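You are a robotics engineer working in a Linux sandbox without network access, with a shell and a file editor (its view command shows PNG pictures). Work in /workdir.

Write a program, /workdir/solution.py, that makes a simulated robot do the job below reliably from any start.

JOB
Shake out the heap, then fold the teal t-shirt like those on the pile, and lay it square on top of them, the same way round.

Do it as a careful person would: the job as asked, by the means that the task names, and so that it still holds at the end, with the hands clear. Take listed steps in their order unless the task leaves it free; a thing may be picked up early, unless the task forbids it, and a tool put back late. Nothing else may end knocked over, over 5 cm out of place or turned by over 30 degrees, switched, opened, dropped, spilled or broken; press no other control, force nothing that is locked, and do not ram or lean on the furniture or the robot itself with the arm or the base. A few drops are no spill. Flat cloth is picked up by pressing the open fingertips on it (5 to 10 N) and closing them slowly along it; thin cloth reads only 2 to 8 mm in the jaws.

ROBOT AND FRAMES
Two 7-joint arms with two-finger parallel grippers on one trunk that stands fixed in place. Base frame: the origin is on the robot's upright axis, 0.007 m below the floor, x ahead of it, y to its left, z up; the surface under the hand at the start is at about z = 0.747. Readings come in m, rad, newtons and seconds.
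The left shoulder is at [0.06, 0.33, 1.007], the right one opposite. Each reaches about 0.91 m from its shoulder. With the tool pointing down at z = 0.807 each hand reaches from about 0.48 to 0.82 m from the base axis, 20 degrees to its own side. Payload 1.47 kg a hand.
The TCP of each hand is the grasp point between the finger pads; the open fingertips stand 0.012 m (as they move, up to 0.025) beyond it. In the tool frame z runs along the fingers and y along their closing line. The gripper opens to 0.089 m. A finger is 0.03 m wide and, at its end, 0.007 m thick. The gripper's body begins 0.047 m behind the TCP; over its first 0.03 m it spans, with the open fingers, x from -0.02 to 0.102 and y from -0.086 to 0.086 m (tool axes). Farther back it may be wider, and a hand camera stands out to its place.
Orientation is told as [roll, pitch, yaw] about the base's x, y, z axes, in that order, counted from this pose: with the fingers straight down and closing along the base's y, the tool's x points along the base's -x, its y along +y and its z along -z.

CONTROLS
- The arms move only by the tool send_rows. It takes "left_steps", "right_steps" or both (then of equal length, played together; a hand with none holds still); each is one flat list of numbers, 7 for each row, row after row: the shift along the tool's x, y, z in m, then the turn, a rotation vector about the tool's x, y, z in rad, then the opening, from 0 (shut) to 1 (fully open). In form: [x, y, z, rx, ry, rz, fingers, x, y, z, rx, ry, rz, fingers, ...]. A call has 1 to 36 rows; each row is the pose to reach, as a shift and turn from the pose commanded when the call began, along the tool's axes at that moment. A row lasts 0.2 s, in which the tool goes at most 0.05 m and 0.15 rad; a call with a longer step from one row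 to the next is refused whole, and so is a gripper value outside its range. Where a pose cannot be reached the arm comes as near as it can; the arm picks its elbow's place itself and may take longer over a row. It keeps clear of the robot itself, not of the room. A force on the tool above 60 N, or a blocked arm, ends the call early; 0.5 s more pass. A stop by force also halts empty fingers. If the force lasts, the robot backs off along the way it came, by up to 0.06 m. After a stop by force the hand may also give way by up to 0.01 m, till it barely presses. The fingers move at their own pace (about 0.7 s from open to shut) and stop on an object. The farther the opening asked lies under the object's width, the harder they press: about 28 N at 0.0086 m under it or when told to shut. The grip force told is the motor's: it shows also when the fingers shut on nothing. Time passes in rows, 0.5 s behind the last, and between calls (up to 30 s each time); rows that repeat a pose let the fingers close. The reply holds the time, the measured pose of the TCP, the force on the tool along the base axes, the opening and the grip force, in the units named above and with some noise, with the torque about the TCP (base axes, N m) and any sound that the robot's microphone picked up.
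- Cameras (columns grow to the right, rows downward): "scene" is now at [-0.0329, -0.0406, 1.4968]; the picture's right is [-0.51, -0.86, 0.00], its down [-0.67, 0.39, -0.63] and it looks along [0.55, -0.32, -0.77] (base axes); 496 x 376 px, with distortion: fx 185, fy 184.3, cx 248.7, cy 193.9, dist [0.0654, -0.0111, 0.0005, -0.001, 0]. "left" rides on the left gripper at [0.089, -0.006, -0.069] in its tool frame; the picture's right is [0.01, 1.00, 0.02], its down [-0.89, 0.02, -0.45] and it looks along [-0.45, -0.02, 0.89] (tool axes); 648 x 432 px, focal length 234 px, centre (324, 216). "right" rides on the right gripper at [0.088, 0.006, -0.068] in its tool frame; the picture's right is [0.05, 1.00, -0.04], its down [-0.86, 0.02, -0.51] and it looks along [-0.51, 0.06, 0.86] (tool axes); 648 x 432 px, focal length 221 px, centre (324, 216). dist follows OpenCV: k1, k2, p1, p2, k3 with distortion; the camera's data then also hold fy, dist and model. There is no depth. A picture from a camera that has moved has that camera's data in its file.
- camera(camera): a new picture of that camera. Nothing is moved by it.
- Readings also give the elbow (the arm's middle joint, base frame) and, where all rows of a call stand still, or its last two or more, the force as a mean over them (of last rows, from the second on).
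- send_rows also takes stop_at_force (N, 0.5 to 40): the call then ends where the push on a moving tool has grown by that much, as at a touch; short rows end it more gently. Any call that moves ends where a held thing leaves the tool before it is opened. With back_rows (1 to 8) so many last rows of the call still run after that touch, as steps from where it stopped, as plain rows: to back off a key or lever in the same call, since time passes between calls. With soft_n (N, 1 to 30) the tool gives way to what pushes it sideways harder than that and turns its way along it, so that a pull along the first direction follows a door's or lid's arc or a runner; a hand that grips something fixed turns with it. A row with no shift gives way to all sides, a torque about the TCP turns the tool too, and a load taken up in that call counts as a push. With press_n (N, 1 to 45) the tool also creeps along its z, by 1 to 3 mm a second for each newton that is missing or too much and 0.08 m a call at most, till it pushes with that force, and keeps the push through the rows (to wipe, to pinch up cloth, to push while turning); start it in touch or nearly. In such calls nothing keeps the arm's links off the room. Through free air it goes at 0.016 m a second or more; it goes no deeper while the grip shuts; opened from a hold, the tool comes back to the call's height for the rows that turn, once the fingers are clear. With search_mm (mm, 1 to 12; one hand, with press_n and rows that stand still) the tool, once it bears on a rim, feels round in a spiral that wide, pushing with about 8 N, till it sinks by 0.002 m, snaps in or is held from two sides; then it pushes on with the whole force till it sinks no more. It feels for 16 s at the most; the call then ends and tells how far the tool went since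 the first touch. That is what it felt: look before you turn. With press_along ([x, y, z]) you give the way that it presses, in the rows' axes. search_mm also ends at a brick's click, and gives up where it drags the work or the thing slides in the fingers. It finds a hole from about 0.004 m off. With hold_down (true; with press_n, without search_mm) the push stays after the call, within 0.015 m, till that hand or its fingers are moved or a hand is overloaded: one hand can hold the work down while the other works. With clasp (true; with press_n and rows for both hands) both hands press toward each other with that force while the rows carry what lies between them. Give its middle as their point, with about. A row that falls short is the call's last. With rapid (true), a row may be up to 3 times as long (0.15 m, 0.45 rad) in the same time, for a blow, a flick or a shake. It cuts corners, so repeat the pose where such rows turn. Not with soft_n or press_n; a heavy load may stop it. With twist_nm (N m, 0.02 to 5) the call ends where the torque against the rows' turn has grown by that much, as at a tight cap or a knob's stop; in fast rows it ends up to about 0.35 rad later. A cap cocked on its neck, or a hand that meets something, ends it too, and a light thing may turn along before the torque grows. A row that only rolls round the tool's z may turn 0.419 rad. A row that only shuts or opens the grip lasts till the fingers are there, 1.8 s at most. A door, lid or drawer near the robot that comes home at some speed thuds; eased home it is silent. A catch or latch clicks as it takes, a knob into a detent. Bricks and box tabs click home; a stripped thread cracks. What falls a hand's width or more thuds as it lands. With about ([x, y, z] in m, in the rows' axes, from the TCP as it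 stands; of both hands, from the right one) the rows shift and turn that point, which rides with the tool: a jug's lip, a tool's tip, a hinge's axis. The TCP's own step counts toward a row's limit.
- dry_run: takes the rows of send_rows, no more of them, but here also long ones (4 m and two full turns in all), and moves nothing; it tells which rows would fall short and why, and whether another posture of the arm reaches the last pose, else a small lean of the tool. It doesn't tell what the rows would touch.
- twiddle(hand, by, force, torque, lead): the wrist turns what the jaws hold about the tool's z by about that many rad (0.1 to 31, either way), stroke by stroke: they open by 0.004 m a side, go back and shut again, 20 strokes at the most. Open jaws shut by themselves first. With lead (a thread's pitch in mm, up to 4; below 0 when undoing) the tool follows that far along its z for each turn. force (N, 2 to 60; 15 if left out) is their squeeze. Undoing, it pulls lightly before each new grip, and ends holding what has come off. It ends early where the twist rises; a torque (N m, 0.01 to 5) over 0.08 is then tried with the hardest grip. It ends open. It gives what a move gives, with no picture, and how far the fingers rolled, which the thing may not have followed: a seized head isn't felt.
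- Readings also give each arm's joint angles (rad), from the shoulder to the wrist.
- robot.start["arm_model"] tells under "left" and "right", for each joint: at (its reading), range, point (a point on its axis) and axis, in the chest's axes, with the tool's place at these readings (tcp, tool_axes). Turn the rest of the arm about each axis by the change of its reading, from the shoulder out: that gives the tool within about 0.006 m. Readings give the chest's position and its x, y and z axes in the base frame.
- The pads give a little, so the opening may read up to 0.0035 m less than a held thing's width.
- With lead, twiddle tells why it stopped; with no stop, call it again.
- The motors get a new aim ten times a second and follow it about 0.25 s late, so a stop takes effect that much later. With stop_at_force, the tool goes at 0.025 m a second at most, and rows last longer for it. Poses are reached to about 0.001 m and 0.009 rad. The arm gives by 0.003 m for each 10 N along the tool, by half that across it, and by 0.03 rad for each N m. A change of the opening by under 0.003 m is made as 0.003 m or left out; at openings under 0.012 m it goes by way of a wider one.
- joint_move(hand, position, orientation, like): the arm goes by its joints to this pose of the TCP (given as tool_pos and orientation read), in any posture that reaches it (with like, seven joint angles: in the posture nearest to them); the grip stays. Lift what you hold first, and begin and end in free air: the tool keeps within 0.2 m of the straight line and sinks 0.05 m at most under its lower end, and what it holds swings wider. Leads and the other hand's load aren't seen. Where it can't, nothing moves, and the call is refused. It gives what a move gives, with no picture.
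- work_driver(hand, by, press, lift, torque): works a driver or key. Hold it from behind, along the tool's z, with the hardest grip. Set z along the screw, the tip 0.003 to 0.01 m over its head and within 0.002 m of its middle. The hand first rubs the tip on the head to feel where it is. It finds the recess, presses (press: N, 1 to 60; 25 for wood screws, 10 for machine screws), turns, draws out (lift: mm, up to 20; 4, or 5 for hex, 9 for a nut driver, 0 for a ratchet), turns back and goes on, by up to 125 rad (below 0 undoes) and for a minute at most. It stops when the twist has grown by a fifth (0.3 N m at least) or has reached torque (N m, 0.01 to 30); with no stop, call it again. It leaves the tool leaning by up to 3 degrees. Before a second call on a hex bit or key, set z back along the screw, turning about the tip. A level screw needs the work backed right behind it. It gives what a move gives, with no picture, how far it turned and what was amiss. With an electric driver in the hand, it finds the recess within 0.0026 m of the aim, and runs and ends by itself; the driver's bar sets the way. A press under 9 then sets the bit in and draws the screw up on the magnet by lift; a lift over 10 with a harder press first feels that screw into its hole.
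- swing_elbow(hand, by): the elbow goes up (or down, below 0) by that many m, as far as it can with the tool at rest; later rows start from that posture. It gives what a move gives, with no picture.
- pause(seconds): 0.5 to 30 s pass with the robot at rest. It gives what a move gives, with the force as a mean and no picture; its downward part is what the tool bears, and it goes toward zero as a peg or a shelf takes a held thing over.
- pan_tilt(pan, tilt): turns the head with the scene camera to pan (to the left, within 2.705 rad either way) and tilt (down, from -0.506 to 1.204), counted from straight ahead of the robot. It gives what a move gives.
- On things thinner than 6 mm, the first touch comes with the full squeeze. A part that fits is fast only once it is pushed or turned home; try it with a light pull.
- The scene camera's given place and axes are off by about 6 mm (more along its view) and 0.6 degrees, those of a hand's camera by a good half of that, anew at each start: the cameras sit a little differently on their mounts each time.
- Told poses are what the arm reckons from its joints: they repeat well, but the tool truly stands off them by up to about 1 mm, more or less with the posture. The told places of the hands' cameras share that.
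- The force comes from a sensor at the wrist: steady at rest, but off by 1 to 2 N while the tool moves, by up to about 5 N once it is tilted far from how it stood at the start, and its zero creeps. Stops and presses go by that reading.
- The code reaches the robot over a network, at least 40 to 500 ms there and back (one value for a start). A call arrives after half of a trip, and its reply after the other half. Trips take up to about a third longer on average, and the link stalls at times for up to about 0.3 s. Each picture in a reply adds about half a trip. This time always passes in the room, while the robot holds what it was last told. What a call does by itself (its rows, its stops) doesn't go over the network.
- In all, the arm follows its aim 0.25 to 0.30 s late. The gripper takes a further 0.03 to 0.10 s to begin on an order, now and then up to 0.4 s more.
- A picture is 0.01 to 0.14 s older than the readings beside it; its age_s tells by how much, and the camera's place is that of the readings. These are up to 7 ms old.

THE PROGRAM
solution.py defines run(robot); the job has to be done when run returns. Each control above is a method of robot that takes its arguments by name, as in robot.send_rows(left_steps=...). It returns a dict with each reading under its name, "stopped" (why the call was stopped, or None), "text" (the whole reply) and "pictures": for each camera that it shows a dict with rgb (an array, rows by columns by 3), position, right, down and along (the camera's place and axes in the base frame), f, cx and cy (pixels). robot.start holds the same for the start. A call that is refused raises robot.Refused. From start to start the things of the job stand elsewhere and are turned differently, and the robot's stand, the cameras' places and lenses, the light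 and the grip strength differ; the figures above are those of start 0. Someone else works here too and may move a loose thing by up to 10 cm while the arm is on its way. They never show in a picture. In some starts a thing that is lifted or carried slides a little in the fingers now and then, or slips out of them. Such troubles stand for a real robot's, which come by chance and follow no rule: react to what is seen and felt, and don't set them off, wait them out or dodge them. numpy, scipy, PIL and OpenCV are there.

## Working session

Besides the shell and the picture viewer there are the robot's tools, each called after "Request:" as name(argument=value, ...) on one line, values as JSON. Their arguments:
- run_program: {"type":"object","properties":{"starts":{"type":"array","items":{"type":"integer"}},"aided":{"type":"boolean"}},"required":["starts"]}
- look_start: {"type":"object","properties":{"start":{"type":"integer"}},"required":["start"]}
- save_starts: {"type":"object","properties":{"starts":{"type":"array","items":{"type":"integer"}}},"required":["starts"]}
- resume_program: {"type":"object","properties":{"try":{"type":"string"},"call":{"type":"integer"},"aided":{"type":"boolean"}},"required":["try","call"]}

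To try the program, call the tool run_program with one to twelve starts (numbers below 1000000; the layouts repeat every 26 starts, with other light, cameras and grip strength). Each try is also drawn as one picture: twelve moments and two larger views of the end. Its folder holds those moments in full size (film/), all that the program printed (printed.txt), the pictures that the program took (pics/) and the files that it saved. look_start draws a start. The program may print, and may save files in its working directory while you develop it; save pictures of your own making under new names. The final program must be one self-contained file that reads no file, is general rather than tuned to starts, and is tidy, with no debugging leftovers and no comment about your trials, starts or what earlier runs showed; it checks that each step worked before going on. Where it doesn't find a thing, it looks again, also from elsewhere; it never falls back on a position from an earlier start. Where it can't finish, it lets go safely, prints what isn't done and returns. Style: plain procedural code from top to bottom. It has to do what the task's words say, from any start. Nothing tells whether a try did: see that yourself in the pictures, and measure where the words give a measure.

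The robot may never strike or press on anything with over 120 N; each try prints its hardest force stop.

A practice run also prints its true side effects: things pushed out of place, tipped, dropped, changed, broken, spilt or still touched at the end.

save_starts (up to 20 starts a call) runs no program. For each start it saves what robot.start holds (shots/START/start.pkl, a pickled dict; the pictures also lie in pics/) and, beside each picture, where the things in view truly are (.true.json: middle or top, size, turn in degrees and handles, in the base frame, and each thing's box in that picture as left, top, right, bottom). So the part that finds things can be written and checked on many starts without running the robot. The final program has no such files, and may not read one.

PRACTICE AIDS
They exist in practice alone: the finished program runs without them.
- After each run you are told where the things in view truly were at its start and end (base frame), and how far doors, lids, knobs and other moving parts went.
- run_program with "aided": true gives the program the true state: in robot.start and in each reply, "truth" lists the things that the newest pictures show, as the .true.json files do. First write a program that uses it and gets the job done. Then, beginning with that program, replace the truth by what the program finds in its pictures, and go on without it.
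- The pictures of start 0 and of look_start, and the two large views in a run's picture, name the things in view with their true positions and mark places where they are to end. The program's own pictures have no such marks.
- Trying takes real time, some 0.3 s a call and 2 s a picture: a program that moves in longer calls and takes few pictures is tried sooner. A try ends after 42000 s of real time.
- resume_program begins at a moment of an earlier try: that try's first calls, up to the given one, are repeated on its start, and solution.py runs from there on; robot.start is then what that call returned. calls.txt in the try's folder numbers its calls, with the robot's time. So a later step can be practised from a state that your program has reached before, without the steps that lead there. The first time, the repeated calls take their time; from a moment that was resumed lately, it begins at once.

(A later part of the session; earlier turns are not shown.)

```bash
cd /workdir && cat src/30_unfold.py
```

```text
# ---------------------------------------------------------------- taking and letting go

def holds(job, *hands):
    return all(job.gap[hand] == 0 and job.reply[hand + "_finger_gap"] > 0.0009 for hand in hands)


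def easy_yaw(hand, point, yaw):
    """Of the two yaws with the same closing line, the one in the middle of the wrist's range."""
    outward = heading(from_shoulder(hand, point))
    return outward + wrap(yaw - outward, np.pi)


def pinch_yaw(job, hand, point, yaw):
    """The yaw nearest to the wanted one at which the hand gets both fingertips down to a point."""
    yaws = yaw + np.linspace(0, wrap(heading(from_shoulder(hand, point)) - yaw, np.pi), 12)
    return yaws[np.argmax(np.minimum(spare_on_table(job, hand, point, yaws, (-0.25, 0, 0.3, 0.6)), 0.018))]


def come_down(job, poses):
    if any(spare_reach(hand, fingertips(pose), pose[4:6]) < 0.008 for hand, pose in poses.items()):
        log(job, "UNREACHABLE")  #D
        return False
    return glide(job, {hand: [lifted_clear(job, hand), *(within_reach(hand, changed(pose, (0, 0, rise)))
                                                         for rise in (0.1, 0.02, 0))] for hand, pose in poses.items()})


def pinch(job, poses, shift=(0, 0, 0)):
    """Press the open fingertips on the cloth and close them along it; tells whether all hands hold it."""
    parts = (0, 0, 0, *np.linspace(0, 1, 7), 1)
    if come_down(job, poses):
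        play(job, {hand: [changed(pose, part * np.array(shift), (1 - part) * pose[6]) for part in parts]
                   for hand, pose in poses.items()}, press_n=7)
    return holds(job, *poses)


def let_go(job, hands, sweep, gap=0.03):
    """Open the fingers and draw them up out of the cloth, moving by `sweep` meanwhile."""
    stroke = ((0, 0), (0, 0), (0.4, 0.002), (0.8, 0.008), (1, 0.03), (1, 0.07))
    play(job, {hand: [within_reach(hand, changed(where(job, hand), (*(part * sweep), rise), gap))
                      for part, rise in stroke] for hand in hands})


def set_down(job):
    """Whatever went wrong: trail what is still held onto the free table, and clear both hands."""
    holding, laid = [hand for hand in HANDS if holds(job, hand)][-1:], None
    for hand in HANDS:
        if hand not in holding:
            if job.gap[hand] < 0.03:
                play(job, {hand: [changed(where(job, hand), gap=0.04)] * 3})
            park(job, hand)
    for hand in holding:
        laid = lay_rope(job, hand)
        park(job, hand)
    return laid


# ---------------------------------------------------------------- both hands together
# A pair is the left and the right hand's point; its line runs from the first to the second.

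def pair_at(middle, line, span):
    return np.stack([middle + side * span / 2 * ray(line) for side in (-1, 1)], -2)


def line_of(pair):
    return wrap(heading(pair[..., 1, :] - pair[..., 0, :]) + 1.4) - 1.4


def span_of(pair):
    return size(pair[..., 1, :] - pair[..., 0, :])


def hands_at(job):
    return np.array([fingertips(where(job, hand))[:2] for hand in HANDS])


def leans_for(pair):
    """Hands that work close together lean apart."""
    return np.clip((0.22 - span_of(pair)) / 0.065, 0, 1.6)[..., None] * (0.25, -0.09)


def both_at(job, pair, height, gap=0.0, roll=0.0, twists=(0, 0)):
    return {hand: pose_at(job, hand, point, height, line_of(pair) + twist, gap, lean, roll)
            for hand, point, twist, lean in zip(HANDS, pair, twists, leans_for(pair))}


def carry(job, stations, twists=(0, 0), mover=glide, **options):
    poses = [both_at(job, *station, twists=twists) for station in stations]
    return mover(job, {hand: [both[hand] for both in poses] for hand in HANDS}, **options)


def arms_cost(pair):
    """A cost for wrists that come near the other arm, their own shoulder or the end of their turning range."""
    line = line_of(pair)
    wrists = pair - HAND_LENGTH * leans_for(pair)[..., None] * ray(line)[..., None, :]
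    cost = 0
    for index, (hand, side) in enumerate(zip(HANDS, (-1, 1))):
        arm, other = from_shoulder(hand, wrists[..., index, :]), from_shoulder(hand, wrists[..., 1 - index, :])
        ahead, aside = np.moveaxis(turned(other, -heading(arm)), -1, 0)
        cost += excess(0.16 - side * aside - 0.5 * np.maximum(ahead - size(arm), 0), 0.04)
        cost += excess(0.29 - size(arm), 0.04) + excess(np.abs(line - heading(arm)) - 2.7, 0.2)
    return cost + excess(0.14 - span_of(pair), 0.02)


def crowding(job, hand, points):
    """A cost for a hand on the table that, leaning as its reach demands, comes near an edge or another thing."""
    arm = from_shoulder(hand, points)
    overhang = 1.2 * arm * np.clip(size(arm)[..., None] - 0.70, 0, 0.14)
    clearance = np.minimum(*(sample(job.elbowroom, points - part * overhang) for part in (0.4, 1)))
    return excess(0.035 - sample(job.room, points), 0.02) + excess(0.1 - clearance, 0.04)


def stretch_cost(hand, points):
    stretch = size(from_shoulder(hand, points))
    return excess(stretch - 0.68, 0.15) ** 2 + excess(stretch - 0.83, 0.015)


def awkwardness(job, pair):
    """How hard it is to put both hands on the table at once; 1 is about the limit."""
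    return arms_cost(pair) + sum(crowding(job, hand, points) + stretch_cost(hand, points)
                                 for hand, points in zip(HANDS, np.moveaxis(pair, -2, 0)))


# ---------------------------------------------------------------- shaking out

ROPE = 0.47
SHOW_AT, SHOW_HEIGHT = np.array([0.50, -0.22]), 0.54
HANG_ORIGIN = np.array([0.60, 0.0])
# Ways to lay the shirt down: beyond the hands (1) or on the robot's side of them (-1), how much farther than
# the hands its lower end is to land (that takes a fling), and a cost for the risk that it lands badly.
LAYS = ((1, -0.02, 0), (-1, -0.02, 0), (1, 0.05, 1.5), (1, 0.11, 3))


def shake(job, *hands):
    poses = {hand: where(job, hand) for hand in hands}
    play(job, {hand: [changed(pose, (0, 0, -drop)) for drop in (0.1, 0.1, 0, 0, 0.1, 0.1, 0)]
               for hand, pose in poses.items()}, rapid=True)


def tip_of(shirt, score):
    """The best point of the outline, and the direction in which the cloth runs out to it."""
    edge = outline(shirt.mask)
    tip = edge[np.argmax(score(edge))]
    cloth = points_of(shirt.mask)
    return tip, unit(tip - cloth[size(cloth - tip) < 0.04].mean(0))


def plan_rope(job):
    """The start and heading of a free line on the table that begins within the left hand's reach."""
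    def cost(plans):
        line = plans[:, None, :2] + np.linspace(0, ROPE + 0.04, 9)[:, None] * ray(plans[:, 2:])
        room = sample(job.room, line)
        lack = np.maximum([0.09, 0.11, 0.13, 0.14, 0.14, 0.14, 0.13, 0.1, 0.08] - room, 0).sum(1)
        left, right = size(from_shoulder("left", line[:, 0])), size(from_shoulder("right", line[:, -1]))
        return (lack - 0.05 * room.mean(1) + 0.3 * np.maximum(left - 0.66, 0) + 3 * np.maximum(left - 0.76, 0)
                + np.maximum(right - 0.70, 0))

    plan = cheapest(cost, (0.25, -0.6, -2.1), (0.8, 0.3, -0.95))[1]
    return plan[:2], plan[2]


def lay_rope(job, hand, turn=0.0):
    """Lift what one hand holds, shake it out, and trail it onto the table with its lowest end first."""
    start, angle = plan_rope(job)
    length = ROPE if hand == "right" else 0.04
    poses = [pose_at(job, hand, start + along * length * ray(angle), height, angle + turn)
             for along, height in ((-0.08, 0.60), (0.02, 0.48), (0.5, 0.245), (1, 0.015))]
    glide(job, {hand: [lifted_clear(job, hand), poses[0]]})
    if holds(job, hand):
        shake(job, hand)
    laid = holds(job, hand) and glide(job, {hand: poses[1:]})
    let_go(job, [hand], 0.02 * ray(angle))
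    job.shirt_at = start + ray(angle) * length / 2
    return SimpleNamespace(along=ray(angle)) if laid and hand == "right" else None


def bare_pairs(fit):
    """The hem's corners and the sleeves' tips, where both lie bare in a fitted shape, each with its name."""
    found = []
    for in_cut, name in ((HEM_CORNERS, "hem"), (SLEEVE_TIPS, "sleeves")):
        over, image = mirrored(turned(in_cut, fit.angle) + fit.centre, fit.crease)
        covered = sample(CUT_DISTANCE, turned(image - fit.centre, -fit.angle) + CUT_AT) < 0.01
        if not (covered & (np.abs(over) > 0.04)).any():
            found += [(placed(fit, in_cut[::order]), name) for order in (1, -1)]
    return found


def choose_hold(job, shirt, fit, wanted):
    """The best two places to take a recognised shape by and their name, if any are within reach."""
    options = [(np.inf, None, None)]
    for guesses, name in bare_pairs(fit):
        tips = [tip_of(shirt, lambda edge: 0.9 * edge @ unit(guess - shirt.centre) - size(edge - guess))
                for guess in guesses]
        pair = np.array([tip - 0.018 * out for tip, out in tips])
        if awkwardness(job, pair) < 1.5:
            options.append(((name != wanted) + 0.5 * awkwardness(job, pair), pair, name))
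    return min(options, key=lambda option: option[0])[1:]


def hanging_view(job):
    """The shirt between the hands, drawn onto the upright plane through them, their middle at HANG_ORIGIN."""
    picture = job.robot.camera(camera="scene")["pictures"]["scene"]
    log_photo(job, "scene", picture)  #D
    middle = np.mean([fingertips(where(job, hand)) for hand in HANDS], axis=0)
    flat = map_points() - HANG_ORIGIN
    points = middle + flat @ [[*ray(line_of(hands_at(job))), 0], [0, 0, 1]]
    colours, seen = redraw(picture, points)
    sight = points - picture["position"]
    drop = job.table + PILE_HEIGHT - picture["position"][2]
    behind = picture["position"] + sight * drop / np.minimum(sight[..., 2:], -1e-3)
    seen &= ~sample(grown(job.pile.mask, 0.02), behind[..., :2])
    seen &= (flat[..., 1] < 0.06) & (points[..., 2] > job.table)
    found = pieces(opened(teal(colours, 0.09) & seen, 0.006), 0.015)
    if not found:
        return None
    mask = found[0]
    for piece in pieces(print_in(colours, ndimage.binary_fill_holes(~opened(~mask, 0.04)))):
        if found[0][grown(piece, 0.02) & ~grown(piece, 0.01)].mean() > 0.5:
            mask = mask | grown(piece, 0.012)
    mask = ndimage.binary_fill_holes(mask)
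    return SimpleNamespace(mask=mask, colours=colours, print=print_in(colours, mask), centre=points_of(mask).mean(0))


def plan_lay(job, shape, span, lay, next_step):
    """The cost of laying the hanging shirt down, and the middle and line of the hands at the end of that.

    `shape` is given along the hands' line from its middle, and by depth under it.
    """
    way, gain, risk = lay
    depth, inner = shape[:, 1].max(), shape.mean(0) + 0.45 * (shape[::2] - shape.mean(0))

    def cost(plans):
        def at(points):
            return plans[:, None, :2] + turned(points * (1, way), plans[:, 2:])

        end, start = (at(np.array([(-span / 2, out), (span / 2, out)])) for out in (-0.02, depth - gain))
        total = excess(0.035 - sample(job.room, at(shape)), 0.012).mean(1)
        total += excess(0.025 - sample(job.gangway, at(np.vstack([shape, inner]))), 0.0035).mean(1)
        for index, hand in enumerate(HANDS):
            total += crowding(job, hand, 0.95 * end[:, index] + 0.05 * start[:, index])
            for pair, limit, strain in ((end, 0.85, 3), (start, 0.88, 1)):
                stretch = size(from_shoulder(hand, pair[:, index]))
                total += 500 * np.maximum(stretch - limit, 0) + strain * np.maximum(stretch - 0.72, 0)
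        return total + arms_cost(end) + arms_cost(start) + next_step(at) + 0.1 * (plans[:, 2] + np.pi / 2) ** 2

    least, plan = cheapest(cost, (0.2, -0.7, -2.5), (0.85, 0.2, -0.5))
    return least + risk, plan[:2], plan[2], way, gain


def lay_out(job, shape, twists, ways, next_step, limit=np.inf):
    """Trail the shirt from both hands onto the table, with a fling where the arms are too short for that.

    `ways` holds a cost for each way that is allowed.
    """
    span, depth = span_of(hands_at(job)) - 0.012, shape[:, 1].max()
    plans = [plan_lay(job, shape, span, (way, gain, risk + ways[way]), next_step)
             for way, gain, risk in LAYS if way in ways]
    cost, end, line, way, gain = min(plans, key=lambda plan: plan[0])
    log(job, "LAY", cost, end, line, "way", way, "gain", gain, "depth", depth, "span", span, np.array([p[0] for p in plans]))  #D
    if cost > limit:
        return None
    out = way * left_of(ray(line))
    job.shirt_at = end + out * depth / 2

    def stations(*steps):
        return [(pair_at(end + out * ahead, line, span), height) for ahead, height in steps]

    far, high = depth - gain, depth + 0.07
    if gain > 0:
        back = max(far - 0.3, -0.03)
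        laid = carry(job, stations((back, high)), twists) and carry(job, stations(
            (0.7 * back + 0.3 * far, high), (0.3 * back + 0.7 * far, high), (far, high - 0.02),
            (far - 0.01, high - 0.14), (0.8 * far, max(high - 0.26, 0.08)), (0.6 * far, max(high - 0.37, 0.06)),
            (0.42 * far, max(high - 0.48, 0.045)), (0.26 * far, 0.025), (0.12 * far, 0.015), (0.03 * far, 0.012),
            (0, 0.01)), twists, play, rapid=True)
    else:
        laid = carry(job, stations((far - 0.03, high), (far, depth + 0.025), (depth - 0.09, depth - 0.04),
                                   (depth / 2 - 0.05, depth / 2), (0, 0.01)), twists)
    if not laid:
        return None
    let_go(job, HANDS, -0.035 * out)
    park(job, "left")
    return SimpleNamespace(along=ray(line), out=out, way=way)


def hold_up(job, pair, slack, taut):
    """Lift the shirt with both hands, stretch and shake it; returns the view of it and the hands' twists."""
    line = line_of(pair)
    twists = [pinch_yaw(job, hand, point, line) - line for hand, point in zip(HANDS, pair)]
    if pinch(job, both_at(job, pair, 0.008, 0.04, twists=twists)):
        carry(job, [(pair_at(pair.mean(0), line, span_of(pair) - 0.02), 0.1),
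                    (pair_at(SHOW_AT, -np.pi / 2, slack), SHOW_HEIGHT)], twists)
    if holds(job, *HANDS):
        carry(job, [(pair_at(SHOW_AT, -np.pi / 2, taut), SHOW_HEIGHT)], twists, stop_at_force=1.5)
    if holds(job, *HANDS):
        shake(job, *HANDS)
    return holds(job, *HANDS) and hanging_view(job), twists


def spread(job, pair, way):
    """Shake the shirt out by two far ends, and lay it down so that better holds come within reach."""
    hanging, twists = hold_up(job, pair, span_of(pair) - 0.03, span_of(pair) + 0.12)
    if not hanging:
        return None
    fit = fit_creased(hanging)
    log(job, "HANG span", span_of(hands_at(job)), "open", area(hanging.mask) / area(CUT_MASK), "error", fit.error, "print", area(hanging.print), [w for _, w in bare_pairs(fit)])  #D
    log_map(job, "hang", hanging.colours, [hanging.mask, hanging.print], [HANG_ORIGIN], [placed(fit, CUT_EDGE)])  #D

    def next_hold(at):
        return np.min([(name != "hem") + 4 * np.tanh(awkwardness(job, at((points - HANG_ORIGIN) * (1, -1))) / 3)
                       for points, name in bare_pairs(fit)] or [0], axis=0)

    face_down = 1 if area(hanging.print) > 0.0004 else way or -1
    hem_is_next = any(name == "hem" for _, name in bare_pairs(fit))
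    return lay_out(job, (outline(hanging.mask)[::16] - HANG_ORIGIN) * (1, -1), twists,
                   {face_down: 0, -face_down: 2 * hem_is_next}, next_hold)


def hung_by_hem(points):
    """Where points of the cut hang under the hem's middle; the sleeves droop."""
    return np.column_stack([np.clip(points[:, 1], -0.21, 0.21), points[:, 0] + 0.195])


def spread_by_hem(job, pair, way):
    """Shake the shirt out by its hem and lay it on its face, the way that is known or that its print shows."""
    hanging, twists = hold_up(job, pair, min(span_of(pair), 0.25), 0.32)
    if not hanging:
        return None
    log(job, "HANG span", span_of(hands_at(job)), "open", area(hanging.mask) / area(CUT_MASK), "print", area(hanging.print))  #D
    log_map(job, "hang", hanging.colours, [hanging.mask, hanging.print], [HANG_ORIGIN])  #D

    def side_folds(at):
        stretch = size(from_shoulder("right", at(hung_by_hem(np.vstack([HEM_CORNERS, SLEEVE_TIPS])))))
        return (excess(stretch - 0.72, 0.08) + excess(0.28 - stretch, 0.06)).sum(1)

    way = way or (1 if area(hanging.print) > 0.0004 else -1)
    return lay_out(job, hung_by_hem(CUT_EDGE[::2]), twists, {way: 0}, side_folds, 3.8 * leeway_of(job))


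def leeway_of(job):
    """The factor on all tolerances, which widen a little as the rounds run out."""
    return np.interp(job.rounds, (0, ROUNDS - 10), (1.6, 1))


def lies_open(job, shirt, fit):
    """Whether the shirt lies whole from collar to hem, with its sides spread out."""
    outside = distance_to(shirt.mask) - depth_in(shirt.mask)
    flaws = [np.abs(sample(outside, placed(fit, marks))).max() / limit
             for marks, limit in ((CUT_COLLAR, 0.015), (CUT_SHOULDERS, 0.022), (CUT_SIDES, 0.03), (CUT_HEM, 0.045))]
    log(job, "OPEN?", np.array(flaws), "error", fit.error, "print", area(shirt.print))  #D
    return max(flaws) < leeway_of(job)


def choose_tip(job, shirt, along):
    """The bit of cloth that sticks out most, away from both ends of its length; its direction and prominence."""
    core = distance_to(opened(shirt.mask, min(0.05, 0.8 * depth_in(shirt.mask).max())))
    ends = [] if along is None else np.percentile(outline(shirt.mask) @ along, (0, 100))

    def prominence(edge):
        cost = 2 * np.maximum(0.05 - sample(job.room, edge), 0)
        cost += np.maximum(np.abs(size(from_shoulder("right", edge)) - 0.53) - 0.26, 0)
        for end, keep_off in zip(ends, (0.06, 0.11)):
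            cost += np.maximum(keep_off - np.abs(edge @ along - end), 0)
        return sample(core, edge) - cost

    tip, out = tip_of(shirt, lambda edge: prominence(edge) + edge @ job.random.normal(0, 0.03, 2))
    return tip, out, prominence(tip)


def dangle(job, shirt, step, laid):
    """Shake the shirt out by one bit of it and lay it down at full length; returns the bit's name, and how it lies.

    A bundle from which nothing sticks out is taken by its top layer only, so that the others fall away.
    """
    tip, out, prominence = choose_tip(job, shirt, laid and laid.along)
    was_rope = laid and step in (None, "tip", "top", "flank")
    if was_rope and (prominence < 0.035 or step in (None, "flank")):
        step, (tip, out) = "end", tip_of(shirt, lambda edge: -edge @ laid.along)
    elif prominence < 0.035:
        depth = depth_in(shirt.mask)
        step, tip = "top", job.random.choice(points_of(depth > 0.75 * depth.max()))
    else:
        step = "flank" if step in ("tip", "top", "end") else "tip"
    log(job, "SINGLE", step, tip, prominence)  #D
    yaw = pinch_yaw(job, "right", tip, easy_yaw("right", tip, heading(out)))
    pose = pose_at(job, "right", tip - 0.018 * out, 0.008, yaw, 0.022 if step == "top" else 0.045)
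    return step, pinch(job, {"right": pose}) and lay_rope(job, "right", np.pi * (ray(yaw) @ out < 0))


def shake_out(job):
    """Work from the heap to a shirt that lies open on its face; returns the view of it and the fitted cut.

    Dangling brings a corner to each end, spreading by those shows both sleeves, and spreading by them the hem.
    """
    step, laid = None, None
    while job.rounds > 0:
        job.rounds -= 1
        shirt = find_shirt(job)
        pair, hold, way = None, None, None
        if step == "hem":
            fit, face_up = fit_open(shirt, heading(laid.out)), area(shirt.print) > 0.0004
            log_map(job, "flat", shirt.colours, [shirt.mask], [], [placed(fit, CUT_EDGE)])  #D
            if lies_open(job, shirt, fit) and not face_up:
                return shirt, fit
            if fit.error < job.random.uniform(0.008, 0.02):
                pair, hold = choose_hold(job, shirt, fit, "sleeves")
                way = laid.way * (-1) ** (int(face_up) + (hold == "sleeves"))
        elif area(shirt.mask) > 0.47 * area(CUT_MASK):
            fit = fit_creased(shirt)
            log(job, "CREASED", fit.error, [(w, round(float(awkwardness(job, p)), 1)) for p, w in bare_pairs(fit)])  #D
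            if fit.error < job.random.uniform(0.007, 0.014):
                pair, hold = choose_hold(job, shirt, fit, "hem")
        if not hold and step in ("tip", "top", "end", "flank"):
            ends = [tip_of(shirt, lambda edge: side * edge @ laid.along) for side in (-1, 1)]
            pair = np.array([tip - 0.018 * out for tip, out in ends])
            log(job, "ROPE", span_of(pair), awkwardness(job, pair))  #D
            hold = "ends" if span_of(pair) > 0.425 and awkwardness(job, pair) < 1.5 else None
        if hold:
            log(job, "PAIR", repr(hold), pair.ravel())  #D
            step, laid = hold, (spread_by_hem if hold == "hem" else spread)(job, pair, way)
        else:
            step, laid = dangle(job, shirt, step, laid)
        if not laid:
            step, laid = None, set_down(job)
    raise Unfinished("the t-shirt is not folded: it would not come to lie neatly")
```

```bash
cd /workdir && cat src/40_fold.py
```

```text
# ---------------------------------------------------------------- folding

def turn_over(job, tip, out, crease, zone):
    """Carry the edge at `tip` over a crease to its mirror image, and draw it on till `zone` is free of cloth."""
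    bite, gap = 0.028, 0.04
    held = tip - bite * out
    beyond = max(mirrored(held, crease)[0], 0.015)
    target = held - 2 * beyond * ray(crease[0])
    turn = 2 * wrap(crease[0] - heading(out))
    yaw = pinch_yaw(job, "right", tip, easy_yaw("right", held, heading(left_of(out)) + turn / 2) - turn / 2)
    route = []
    for phase in np.linspace(0, np.pi, 9)[1:]:
        part = (1 - np.cos(phase)) / 2
        height = 0.004 + 0.012 * part + beyond * (0.4 * np.sin(phase) + 0.9 * min(part, 1 - part))
        route.append(pose_at(job, "right", held + part * (target - held), height, yaw + part * turn, lean=0.2 * part))
    done = (pinch(job, {"right": pose_at(job, "right", held + out * gap / 2, 0.008, yaw, gap)}, (*(-out * gap / 2), 0))
            and glide(job, {"right": route}) and holds(job, "right"))
    view = done and shirt_in(job, photo(job, "right"), 0.008)
    if view:
        left_over = sample(view.mask, zone).mean() * size(zone[0, -1] - zone[0, 0])
        pull = min(2 * left_over, job.pile.width - 0.01 - bite - beyond)
        log(job, "PULL", left_over, pull, "beyond", beyond)  #D
        log_map(job, "pull", view.colours, [view.mask], [target], [zone[:, 0]])  #D
        if pull > 0.005:
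            glide(job, {"right": [pose_at(job, "right", target - pull * ray(crease[0]), 0.016, yaw + turn)]}, 0.02)
    let_go(job, ["right"], -0.03 * ray(crease[0]) * done)


def fold_sides(job, shirt, fit):
    """Fold each side onto the back, by its hem and by its sleeve; returns the view of the strip."""
    along, half = ray(fit.angle), job.pile.width / 2 - 0.006
    hem = sample(distance_to(shirt.mask), placed(fit, CUT_HEM)).mean() + CUT_HEM[0, 0]
    for side in (1, -1):
        across = side * left_of(along)
        crease = (heading(across), fit.centre @ across + half)
        for station, stretch in ((hem + 0.022, (hem + 0.01, hem + 0.04)), (0.085, (0.05, 0.16)))[::ORDER]:
            zone = placed(fit, [[(x, side * y) for y in np.linspace(half, half + 0.06, 60)]
                                for x in np.linspace(*stretch, 10)])
            for least in (0.02, 0.032):
                tip, out = tip_of(shirt, lambda edge: edge @ across - np.abs((edge - fit.centre) @ along - station))
                log(job, "SIDE", side, station, mirrored(tip, crease)[0])  #D
                if mirrored(tip, crease)[0] < least:
                    break
                out = ray(crease[0] + (station > 0) * np.clip(wrap(heading(out) - crease[0]), -0.45, 0.45))
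                turn_over(job, tip, out, crease, zone)
                shirt = find_shirt(job, 0.45)
    return shirt


def box_of(shirt, angle):
    """The rectangle of a folded shirt whose collar lies roughly toward `angle`, and the cloth in its frame."""
    edge = outline(shirt.mask)
    angle += wrap(np.radians(cv2.minAreaRect(edge.astype(np.float32))[2]) - angle, np.pi / 2)
    box = squared_up(shirt.mask, angle)
    box.cloth = turned(points_of(shirt.mask) - box.centre, -box.angle)
    return box


def find_box(job, angle):
    return box_of(find_shirt(job, 0.45, 0.014), angle)


def end_grips(box, end, bite):
    """Two points inside the corners at the collar's end (1) or the other one (-1), in the box's frame."""
    along, across = box.cloth.T
    near_end = np.abs(end * along - box.length / 2 + 0.04) < 0.015
    sides = np.percentile(across[near_end], (98, 2))
    edges = np.array([np.max(end * along[np.abs(across - lane) < 0.004]) for lane in sides + (-0.016, 0.016)])
    lanes = sides.mean() + max(np.ptp(sides) / 2 - 0.016, 0.069) * np.array([1, -1])
    return np.column_stack([end * (np.minimum(edges, edges.min() + 0.006) - bite), lanes])


def stance_cost(job, pair):
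    """How hard it is to pinch two neighbouring corners; 1 is about the limit."""
    line = line_of(pair)
    cost = awkwardness(job, pair) + excess(np.abs(line + 1.25) - 0.4, 0.45)
    for index, (hand, leans) in enumerate(zip(HANDS, ((0.3, 0.5, 0.7), (-0.1, 0)))):
        cost += excess(0.03 - spare_on_table(job, hand, pair[..., index, :], line, leans), 0.02)
    return cost


def on_table(box, points):
    return box.centre + turned(points, box.angle)


def slid(box, plans, points, part=1.0):
    """Where points of a box get to in a slide, whose plan holds the shift, the turn and the right hand's place."""
    return box.centre + part * plans[..., None, :2] + turned(points, box.angle + part * plans[..., 2:3])


def sliding_hands(box, plans, part):
    return slid(box, plans, plans[..., None, 3:] * [[-1], [1]] * (1 + min(0.08 * part, 0.02)), part)


def plan_slide(job, box, effort, hands):
    """The cost and plan of the best slide; one hand alone can shift the box, but not turn it."""
    half = np.array([box.length, box.width]) / 2
    spots = np.array([(x, y) for x in (-1, -0.5, 0, 0.5, 1) for y in (-1, 1)]) * half

    def cost(plans):
        left_to_do = effort(lambda points: slid(box, plans, points))
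        total = np.minimum(left_to_do, 6) + 2.5 * np.log1p(left_to_do) + size(plans[:, :2])
        for part, margin in ((0.3, 0.005), (0.7, 0.005), (1, 0.045)):
            total += excess(margin - sample(job.gangway, slid(box, plans, spots, part)), 0.015).sum(1)
            total += excess(margin - 0.025 - sample(job.room, slid(box, plans, spots, part)), 0.03).sum(1)
        if hands == 1:
            return total + 0.7
        strain = np.max([awkwardness(job, sliding_hands(box, plans, part)) for part in (0, 0.3, 0.7, 1)], axis=0)
        return total + strain + excess(strain - 0.7, 0.2) + 0.2 * np.abs(plans[:, 2]) - 2 * size(plans[:, 3:]) / half[0]

    limits = np.array([0.25, 0.3, *(hands - 1) * np.abs([1.9, *(half - (0.04, 0.035))])])
    return cheapest(cost, -limits, limits)


def sliding_poses(job, box, plan, part):
    pair = sliding_hands(box, plan, part)
    if plan[3:].any():
        return both_at(job, pair, 0.01, 0.05)
    return {"right": pose_at(job, "right", pair[1], 0.01, easy_yaw("right", box.centre, box.angle + np.pi / 2), 0.085)}


def bring_to_hand(job, box, effort):
    """Slide a folded shirt under the fingertips till it lies well for the next step; returns its box."""
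    for _ in range(5):
        plan = min((plan_slide(job, box, effort, hands) for hands in (1, 2)), key=lambda slide: slide[0])[1]
        now, then = (effort(lambda points: slid(box, plan, points, part)) for part in (0, 1))
        log(job, "AIM", now, then, box.centre, box.angle, box.length, box.width, plan, np.array([awkwardness(job, sliding_hands(box, plan, part)) for part in (0, 0.5, 1)]))  #D
        if now < 1.2 * then + 0.7:
            break
        rows = int(max((size(plan[:2]) + abs(plan[2]) * size(plan[3:])) / 0.02, abs(plan[2]) / 0.09)) + 2
        poses = [sliding_poses(job, box, plan, part) for part in (0, 0, *np.linspace(0, 1, rows))]
        pressed = come_down(job, poses[0])
        if pressed:
            glide(job, {hand: [both[hand] for both in poses] for hand in poses[0]}, press_n=4)
        turn = pressed * (job.yaw["right"] - poses[0]["right"][3])
        glide(job, {hand: [lifted_clear(job, hand)] for hand in poses[0]})
        park(job, "left")
        job.shirt_at = box.centre + pressed * plan[:2]
        box = find_box(job, box.angle + turn)
    return box


def is_neat(job, box, length):
    """Whether a folded shirt is square, of the wanted size, and has nothing sticking out."""
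    sticking_out = (np.abs(box.cloth) - (box.length / 2, box.width / 2)).max()
    flaws = (abs(box.length - length) / (0.09 * length), abs(box.width - job.pile.width) / 0.02,
             sticking_out / 0.012, (1 - area(box.mask) / (box.length * box.width)) / 0.13)
    log(job, "NEAT?", np.array(flaws), box.length, box.width)  #D
    return max(flaws) < leeway_of(job)


def handedness(job):
    """1 if the pile's collars point away from the robot, so that the left hand goes to the pile's left; else -1."""
    return 1 if abs(wrap(job.pile.angle - 0.35)) < 1.6 else -1


def corner_pair(station, order):
    """Points near both sides of a folded shirt; with order 1 the left hand's is on its left, seen toward the collar."""
    return np.array([(station, 0.07), (station, -0.07)])[::order]


def corners_are_up(job, box, end, grips):
    """Whether each hand's camera sees bare table where its corner lay."""
    for hand, (station, lane) in zip(HANDS, grips):
        patch = np.dstack(np.meshgrid(station + end * np.linspace(0, 0.025, 12), lane * np.linspace(0.6, 1.2, 12)))
        colours, seen = redraw(photo(job, hand), np.insert(on_table(box, patch), 2, job.table + 0.004, axis=-1))
        log(job, "UP?", hand, (teal(colours) & seen).mean(), seen.mean())  #D
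        if (teal(colours) & seen).mean() > 0.25:
            return False
    return True


def brush_off(job, out):
    """Let go with both hands, and stroke the pinched edge flat toward `out`."""
    stroke = ((0.008, 0, 0.016), (0.015, 0, 0.03), *((way, 0, 0.03) for way in np.linspace(0.015, 0.065, 5)),
              *((0.07, rise, 0.03) for rise in (0.01, 0.035, 0.07)))
    play(job, {hand: [within_reach(hand, changed(where(job, hand), (*(way * out), rise), gap))
                      for way, rise, gap in stroke] for hand in HANDS})
    park(job, "left")


def take_corners(job, box, end, order, bite, roll):
    """Pinch and raise both corners of an end, farther in after each miss; returns the box, grips and bite."""
    for bite in bite + np.array([0, 0.008, 0.016]):
        out, gap = end * ray(box.angle), bite + 0.015
        grips = end_grips(box, end, bite)[::order]
        taken = on_table(box, grips)
        poses = both_at(job, taken + out * gap / 2, 0.005, gap, -roll * order * end)
        if pinch(job, poses, -np.append(out, roll) * gap / 2):
            if carry(job, [(taken - 0.07 * out, 0.07)]) and corners_are_up(job, box, end, grips):
                return box, grips, bite
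            carry(job, [(taken, 0.012)])
        let_go(job, HANDS, 0.035 * out)
        park(job, "left")
        box = find_box(job, box.angle)
    return None, None, None


def halve(job, strip):
    """Fold one end of the strip onto the other with both hands, after drawing it nearer if the arms need that.

    Returns the packet's box, or None, and the end that lies on top: 1 for the collar's, -1 for the hem's.
    """
    ways = [(end, order, pull) for end in (1, -1) for order in (1, -1) for pull in (0, 0.05, 0.1, 0.15)]

    def effort(at, end, order, pull):
        taken, pulled, crease, landed = (at(corner_pair(end * station, order))
                                         for station in (0.19, 0.16 + pull, pull, pull - 0.185))
        tight = (excess(0.04 - sample(job.room, crease), 0.015) + excess(0.05 - sample(job.gangway, pulled), 0.02)
                 + excess(0.22 - size(from_shoulder("right", pulled)), 0.025)).sum(-1)
        return (stance_cost(job, taken) + stretch_cost("left", pulled[..., 0, :]) + awkwardness(job, landed) + tight
                + 2 * pull + 0.8 * (order == handedness(job)) + 0.3 * (end < 0))

    strip = bring_to_hand(job, strip, lambda at: np.min([effort(at, *way) for way in ways], axis=0))
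    end, order, pull = min(ways, key=lambda way: effort(lambda points: on_table(strip, points), *way))
    if not is_neat(job, strip, 2 * job.pile.length):
        return None, end
    strip, taken, bite = take_corners(job, strip, end, order, 0.03, 0.07)
    if not strip:
        return None, end
    out = end * ray(strip.angle)
    landed = end_grips(strip, -end, bite + 0.009).mean(0) + (taken - taken.mean(0)) * (-1, 1)
    taken, landed = on_table(strip, taken) + pull * out, on_table(strip, landed) + pull * out
    radius = size(landed - taken).mean() / 2
    log(job, "HALVE", end, order, pull, taken.ravel(), landed.ravel())  #D
    draw = [(taken - 0.017 * out, 0.06)] if pull else []
    arch = [(taken + (landed - taken) * (1 - np.cos(phase)) / 2, 0.013 + 0.92 * radius * np.sin(phase))
            for phase in np.linspace(0.9, np.pi, 8)]
    if not (carry(job, draw + arch, step=0.035) and holds(job, *HANDS)):
        return None, end
    brush_off(job, -out)
    job.shirt_at = strip.centre + out * (pull - strip.length / 4)
    return find_box(job, heading(-out)), end


def stack(job, packet, face):
    """Lift the packet by the corners beside its collar and trail it onto the pile, face up."""
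    order = face * handedness(job)
    packet = bring_to_hand(job, packet, lambda at: stance_cost(job, at(corner_pair(0.09, order))))
    if not is_neat(job, packet, job.pile.length + 0.015):
        return False
    packet, grips, _ = take_corners(job, packet, 1, order, 0.035, 0.15)
    if not packet:
        return False
    out, hang = ray(packet.angle), packet.length / 2 + grips[:, 0].mean()
    taken = on_table(packet, grips)

    def over_pile(back, height):
        return on_table(job.pile, grips * (1, face) - (back + 0.003, 0)), PILE_HEIGHT + height

    across = turning_way(taken - 0.8 * hang * out, *over_pile(hang + 0.04, hang + 0.06))
    if not (carry(job, [(taken - 0.3 * hang * out, 0.7 * hang), *across]) and holds(job, *HANDS)):
        return False
    snap(job)  #D
    down = [over_pile(back * hang, rise * hang) for back, rise in ((1.03, 1.03), (0.6, 0.72), (0.2, 0.35))]
    if not (carry(job, [*down, over_pile(0, 0.014)], step=0.03) and holds(job, *HANDS)):
        return False
    brush_off(job, ray(job.pile.angle))
    return True


def turning_way(start, end, height):
    """Stations from one pair to another that keep the hands equally far apart."""
    return [(pair_at(start.mean(0) + part * (end - start).mean(0), line, span_of(start)), height)
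            for part, line in zip(np.linspace(0, 1, 6), np.linspace(line_of(start), line_of(end), 6))]


def lies_on_pile(job):
    """Whether the pile is as square as before, with the new shirt's print where the last one's was."""
    before, after = job.pile, pile_in(job, look(job, job.pile.centre, 0.4), job.pile.centre)
    return bool(after) and size(after.print_at - before.print_at) < 0.035 and max(
        after.length - before.length, after.width - before.width) < 0.04
```

```bash
cd /workdir && cat dev/debug.py dev/ed.py dev/story.py dev/fin.py dev/t_end.py dev/seq.py dev/mock.py; ls dev runs | head -120
```

```text
import time as _time, pickle as _pickle, traceback as _tb
_T0 = _time.time()
_N = [0]
np.set_printoptions(precision=3, suppress=True, linewidth=200)
def log(job, *a):
    with open('log.txt', 'a') as f:
        print('[%d %.0f/%.0f]' % (getattr(job.robot, 'n', 0), job.reply.get('t', 0), _time.time() - _T0), *a, file=f)
def log_move(job, paths, options):
    r = job.reply
    s = ' '.join('%s %s F%s g%.1f:%.0f' % (h[0], where(job, h)[:6], r[h + '_ft_force'], 1000 * r[h + '_finger_gap'], r[h + '_grasp_force']) for h in paths)
    extra = [l for l in r['text'].split('\n') if not l.startswith(('t:', 'left_', 'right_', 'chest', 'head', 'stops so far', 'left joints', 'right joints'))]
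    log(job, ' mv', s, options or '', ('!! %s %s' % (r['stopped'], extra)) if r['stopped'] or extra else '')
def log_photo(job, hand, picture):
    _N[0] += 1
    T = [t for t in getattr(job.robot, 'truth', None) or [] if 't-shirt' in t['name']]
    st = {k: v for k, v in vars(job).items() if k not in ('robot', 'reply', 'room', 'gangway', 'elbowroom')}
    import gzip
    _pickle.dump(dict(hand=hand, picture=picture, truth=T, job=st, call=job.robot.n, reply={k: v for k, v in job.reply.items() if k != 'pictures'}), gzip.open('ph%03d.pkl' % _N[0], 'wb', 1))
    t = [t for t in T if t['name'] == 'teal t-shirt']
    log(job, 'photo', _N[0], hand, {k: t[0].get(k) for k in ('own_corners', 'neck', 'lies_open', 'top_z')} if t else '')
def log_map(job, name, colours, masks=(), points=(), lines=()):
    im = colours.clip(0, 255).astype('u1').copy()
    cols = [(255, 255, 0), (255, 0, 255), (0, 255, 0), (255, 128, 0), (255, 255, 255)]
    for m, c in zip(masks, cols):
        cv2.drawContours(im, cv2.findContours(m.astype('u1'), cv2.RETR_LIST, cv2.CHAIN_APPROX_NONE)[0], -1, c, 1)
    for l in lines:
        cv2.polylines(im, [np.rint(to_cells(l)).astype('i4')], False, (255, 255, 255), 1)
    for k, p in enumerate(points):
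        cv2.circle(im, tuple(int(v) for v in np.rint(to_cells(p[:2]))), 3, [(255, 0, 0), (0, 0, 255), (0, 255, 0), (255, 0, 255)][k % 4], -1)
    im = im.transpose(1, 0, 2)[::-1, ::-1, ::-1]
    _N.append(0)
    cv2.imwrite('m%03d_%02d_%s.jpg' % (_N[0], len(_N), name), im, [cv2.IMWRITE_JPEG_QUALITY, 92])
class _Wrap:
    def __init__(s, r, n=0):
        s.r = r; s.n = n; s.start = r.start; s.Refused = r.Refused; s.truth = r.start.get('truth')
    def __getattr__(s, k):
        def f(**kw):
            out = getattr(s.r, k)(**kw)
            s.n += 1
            if k == 'camera': s.truth = out.get('truth')
            return out
        return f
_run = run
def run(robot):
    try:
        _run(_Wrap(robot))
    except Exception:
        open('log.txt', 'a').write(_tb.format_exc())
        print(_tb.format_exc()[-60:])
import re
def sub(f,a,b,n=1):
    f='/workdir/src/'+f if '/' not in f else f
    s=open(f).read(); assert a in s,(f,a); assert n==0 or s.count(a)==n,(f,a,s.count(a)); open(f,'w').write(s.replace(a,b))
def fn(name,new):
    """replace the top-level function `name` wherever it is in src/"""
    import glob
    for f in sorted(glob.glob('/workdir/src/*.py')):
        s=open(f).read()
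        m=re.search(r'^def %s\(.*?(?=^\S|\Z)'%name,s+'',re.S|re.M)
        if m:
            old=m.group(0); tail=old[len(old.rstrip('\n')):]
            open(f,'w').write(s.replace(old,new.strip('\n')+tail if new.strip() else '')); return
    raise KeyError(name)
# story.py prefix : one line of decisions per run, with photo numbers
import sys,glob,re
for d in sorted(glob.glob('/workdir/runs/%s*'%sys.argv[1])):
    out=[];k=0;flaw=''
    for l in open(d+'/log.txt'):
        m=re.match(r'\[(\d+) (\d+)/\d+\] +(\S+) ?(.*)',l)
        if not m: continue
        w,r=m.group(3),m.group(4); f=[float(x) for x in re.findall(r'-?\d+\.?\d*(?:e-?\d+)?',r)]
        if w=='photo': k=int(f[0])
        elif w=='OPEN?':
            out.append('open%d(%s%s)'%(k,','.join('%.1f'%x for x in f[:-2]),' P' if f[-1]>=.0004 else ''))
        elif w=='SINGLE': out.append('%s%d'%({'any':'s','tip':'s','top':'T','end':'e','flank':'f'}.get(r.split()[0],r.split()[0]),k))
        elif w=='ENDS': out.append('ENDS%d'%k)
        elif w=='PAIR': out.append('-'.join(re.findall(r"'(\w+)'",r))+str(k))
        elif w=='LAY': out.append('lay'+('F' if 'gain 0.1' in r else '+' if 'way 1' in r else '-'))
        elif w=='UNREACHABLE': out.append('UNREACH')
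        elif w=='PULL': out.append('t')
        elif w=='AIM': out.append('aim%.0f%s'%(f[0],'' if f[10] else 'r'))
        elif w=='NEAT?': out.append('NEAT%d(%s)'%(k,','.join('%.1f'%x for x in f[:-2])))
        elif w=='HALVE': out.append('HALVE%d,%.2f'%(f[0],f[2]))
        elif w=='UP?' and f[0]>.25: out.append('notup')
        elif w=='PILE' and out: out.append('PILE')
        elif w=='mv' and '!!' in r and 'stop_at_force' not in r: out.append('!!%s'%m.group(1))
        elif w=='mv' and "press_n': 7" in r and re.search(r'g0\.[0-8]:',r): out.append('miss')
    print(d[-2:],' '.join(out))
# fin.py run... : open, strip, packet (last before the stack), hanging, final
from t_fit import *
ims=[];L=[]
def crop(job,p,T,half,z,N,c=None):
    c=T['centre'] if c is None else c
    return ortho(p,job.table+z,c[0]-half,c[0]+half,c[1]-half,c[1]+half,2*half/N)[:N,:N]
N=int(os.environ.get('N',250))
for d in sys.argv[1:]:
    k=0;marks=[];op=None;hang=None
    for l in open(f'runs/{d}/log.txt'):
        if ' photo ' in l:
            k=int(l.split(' photo ')[1].split()[0])
            if ' scene ' in l: hang=k
        if 'OPEN?' in l: op=k; marks=[]
        if 'NEAT?' in l: marks.append(k)
    marks=(marks+[k,k])[:2]
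    for kk,half,z in ((op,0.27,0.005),(marks[0],0.24,0.014),(marks[1],0.17,0.02),(hang,0,0),(k,0.19,0.05)):
        job,p,T=ph(d,kk)
        if p['rgb'].shape[1]==496:
            c=proj(p,T['centre'] if T else job.reply['right_tool_pos'])[0].astype(int); im=cv2.resize(np.pad(p['rgb'],((90,90),(90,90),(0,0)))[c[1]+30:c[1]+150,c[0]+30:c[0]+150],(N,N),interpolation=cv2.INTER_CUBIC)
        else: im=crop(job,p,T,half,z,N,job.pile.centre if kk==k else None)
        ims.append(im);L.append(d.split('start')[1]+' #%d'%kk)
montage(ims,5,'view/a.png',L)
from t_fit import *
for d in sorted(glob.glob('runs/%s*'%sys.argv[1])):
    d=d[5:]; k=0; ev=[]
    for l in open(f'runs/{d}/log.txt'):
        if ' photo ' in l: k=int(l.split(' photo ')[1].split()[0])
        if 'NEAT?' in l: ev.append(('N',k))
        if 'HALVE' in l: ev.append(('H',k)); pull=float(l.split()[5])
    if len(ev)<3: continue
    job,p,T=ph(d,ev[-3][1]); job2,p,T2=ph(d,ev[-2][1]+1)
    ax=unit(np.array(T['neck'][:2])-np.mean(T['own_corners'][:2],0)[:2])
    mv=[(np.array(f(T2))-f(T))[:2]@ax for f in (lambda t:np.mean(t['own_corners'][:2],0),lambda t:np.array(t['neck']))]
    job,p,T=ph(d); P=[t for t in pickle.load(gzip.open(f'runs/{d}/ph005.pkl'))['truth'] if 'folded' in t['name']][0]
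    loc=lambda q: np.rint(1000*turned(np.array(q)[...,:2]-np.mean(P['corners'],0)[:2],-job.pile.angle)).astype(int)
    so=lambda c: ' '.join('%d,%d'%tuple(q) for q in c[np.argsort(heading(c))])
    print(d[-3:],'pull',pull,'moved %.3f'%min(np.abs(mv)),'| pile',so(loc(P['corners'])[:1]),'err',loc(job.pile.centre),'| end',so(loc(T['corners'])),'neck',loc(T['neck']),'top %.0f'%(1000*(T['top_z']-P['top_z'])),'lens',np.rint(1000*job.lens_shift['right']))
# seq.py scale ncol half run:first:last ...   ortho crops of the hand photos, centred on the true shirt
from t_fit import *
sc=float(sys.argv[1]); n=int(sys.argv[2]); half=float(sys.argv[3])
ims=[];L=[]
for a in sys.argv[4:]:
    d,*r=a.split(':'); fs=sorted(glob.glob(f'runs/{d}/ph*.pkl'))
    ks=[int(f[-7:-4]) for f in fs]
    if len(r)==2: ks=[k for k in ks if int(r[0])<=k<=int(r[1])] if int(r[0])>0 else ks[int(r[0]):]
    elif len(r)==1: ks=[int(k) if int(k)>0 else ks[int(k)] for k in r[0].split(',')]
    for k in ks:
        P=pickle.load(gzip.open(f'runs/{d}/ph{k:03d}.pkl')); p=P['picture']; job=SimpleNamespace(**P['job'])
        T=[t for t in P['truth'] if t['name']=='teal t-shirt']
        N=int(2*half/0.002*sc)
        if P['hand']=='scene':
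            c=proj(p,T[0]['centre'] if T else P['reply']['right_tool_pos'])[0].astype(int); h=int(half*330)
            im=cv2.resize(np.pad(p['rgb'],((h,h),(h,h),(0,0)))[c[1]:c[1]+2*h,c[0]:c[0]+2*h],(N,N),interpolation=cv2.INTER_CUBIC)
        else:
            c=T[0]['centre'] if T else p['position']
            im=ortho(p,job.table+.01,c[0]-half,c[0]+half,c[1]-half,c[1]+half,0.002/sc)
            if T and os.environ.get('MARK'):
                for q,col in zip(T[0]['own_corners']+[T[0]['neck']],[(255,0,0)]*2+[(255,255,0)]*2+[(255,255,255)]):
                    cv2.circle(im,(int((c[1]+half-q[1])/.002*sc),int((c[0]+half-q[0])/.002*sc)),3,col,1)
        ims.append(im);L.append(d.split('start')[1]+' #%d'%k)
montage(ims,n,'view/a.png',L)
# smoke test: a kinematic robot that shows recorded pictures
import sys, os, glob, gzip, pickle, numpy as np
from scipy.spatial.transform import Rotation as R
os.makedirs('/tmp/mock',exist_ok=True); os.chdir('/tmp/mock'); os.system('rm -f /tmp/mock/*')
G={}; exec(open('/workdir/solution.py').read(),G)
d='/workdir/runs/'+sys.argv[1]
P=[pickle.load(gzip.open(f)) for f in sorted(glob.glob(d+'/ph*.pkl'))]
class Bot:
    class Refused(Exception): pass
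    def __init__(s):
        s.st=pickle.load(open('/workdir/shots/1/start.pkl','rb')); s.start=dict(s.st); s.k=0
    def r(s,stop=None): return dict(s.st,stopped=stop,text='')
    def send_rows(s,**kw):
        for h in ('left','right'):
            if h+'_steps' not in kw: continue
            rows=np.reshape(kw[h+'_steps'],(-1,7)); assert len(rows)<=36
            m=3 if kw.get('rapid') else 1; full=np.vstack([np.zeros(7),rows]); rot=R.from_rotvec(full[:,3:6])
            if np.linalg.norm(np.diff(full[:,:3],axis=0),axis=1).max()>0.05*m or (rot[:-1].inv()*rot[1:]).magnitude().max()>0.15*m: raise ValueError('long step')
            F=np.diag([-1.,1,-1]); M=R.from_euler('xyz',s.st[h+'_orientation']).as_matrix()@F
            p=s.st[h+'_tool_pos']+M@rows[-1,:3]; p[2]=max(p[2],P[-1]['job']['table']+0.024); s.st[h+'_tool_pos']=p
            s.st[h+'_orientation']=R.from_matrix(M@rot[-1].as_matrix()@F).as_euler('xyz'); s.st[h+'_finger_gap']=max(0.003,rows[-1,6]*0.089)
        return s.r('touch' if kw.get('stop_at_force')==4 else None)
    def joint_move(s,hand,position,orientation,like=None):
        s.st[hand+'_tool_pos']=np.array(position); s.st[hand+'_orientation']=orientation; return s.r()
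    def pan_tilt(s,**k): return s.r()
    def pause(s,**k): return s.r()
    def camera(s,camera):
        if camera=='scene': return dict(pictures={camera:[p for p in P if p['hand']=='scene'][-1]['picture']})
        if s.st[camera+'_finger_gap']>0.08:
            s.k+=1
        Q=[p for p in P if p['hand']=='right' and p['reply']['right_finger_gap']>0.08]
        return dict(pictures={camera:Q[min(s.k,len(Q))-1]['picture']})
G['run'](Bot())
dev:
a.py
data.py
debug.py
e1.py
e2.py
e3.py
e4.py
e5.py
e6.py
ed.py
edit1.py
edit2.py
edit3.py
fin.py
key.sh
lg.sh
lib0.py
mock.py
names.py
pinches.py
raw.py
rawm.py
res.py
seq.py
show.py
sides.py
story.py
t_end.py
t_fit.py
t_hang.py
t_hem.py
t_open.py
t_open2.py
t_plan.py
t_rec.py
t_slide.py
t_survey.py
t_thick.py
util.py
variant.py
x.py
x_arms.py
x_direct.py
x_final.py
xx.py

runs:
002_start1
003_start0
004_start0
004_start1
004_start2
004_start4
004_start8
004_start9
005_start10
005_start11
005_start12
005_start26
005_start27
005_start28
005_start3
005_start34
005_start4
005_start5
005_start6
005_start7
006_start0
006_start1
006_start10
006_start12
006_start2
006_start3
006_start4
006_start5
006_start6
006_start7
006_start8
006_start9
007_start0
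007_start1
007_start10
007_start12
007_start2
007_start3
007_start4
007_start5
007_start6
007_start7
007_start8
007_start9
008_start1
009_start0
010_start1
011_start1
012_start1
013_start1
014_start1
015_start1
016_start1
017_start1
018_start1
019_start1
020_start1
021_start1
022_start1
023_start1
024_start1
025_start52
025_start53
025_start54
025_start55
025_start56
025_start57
025_start58
025_start59
025_start60
025_start61
025_start62
```

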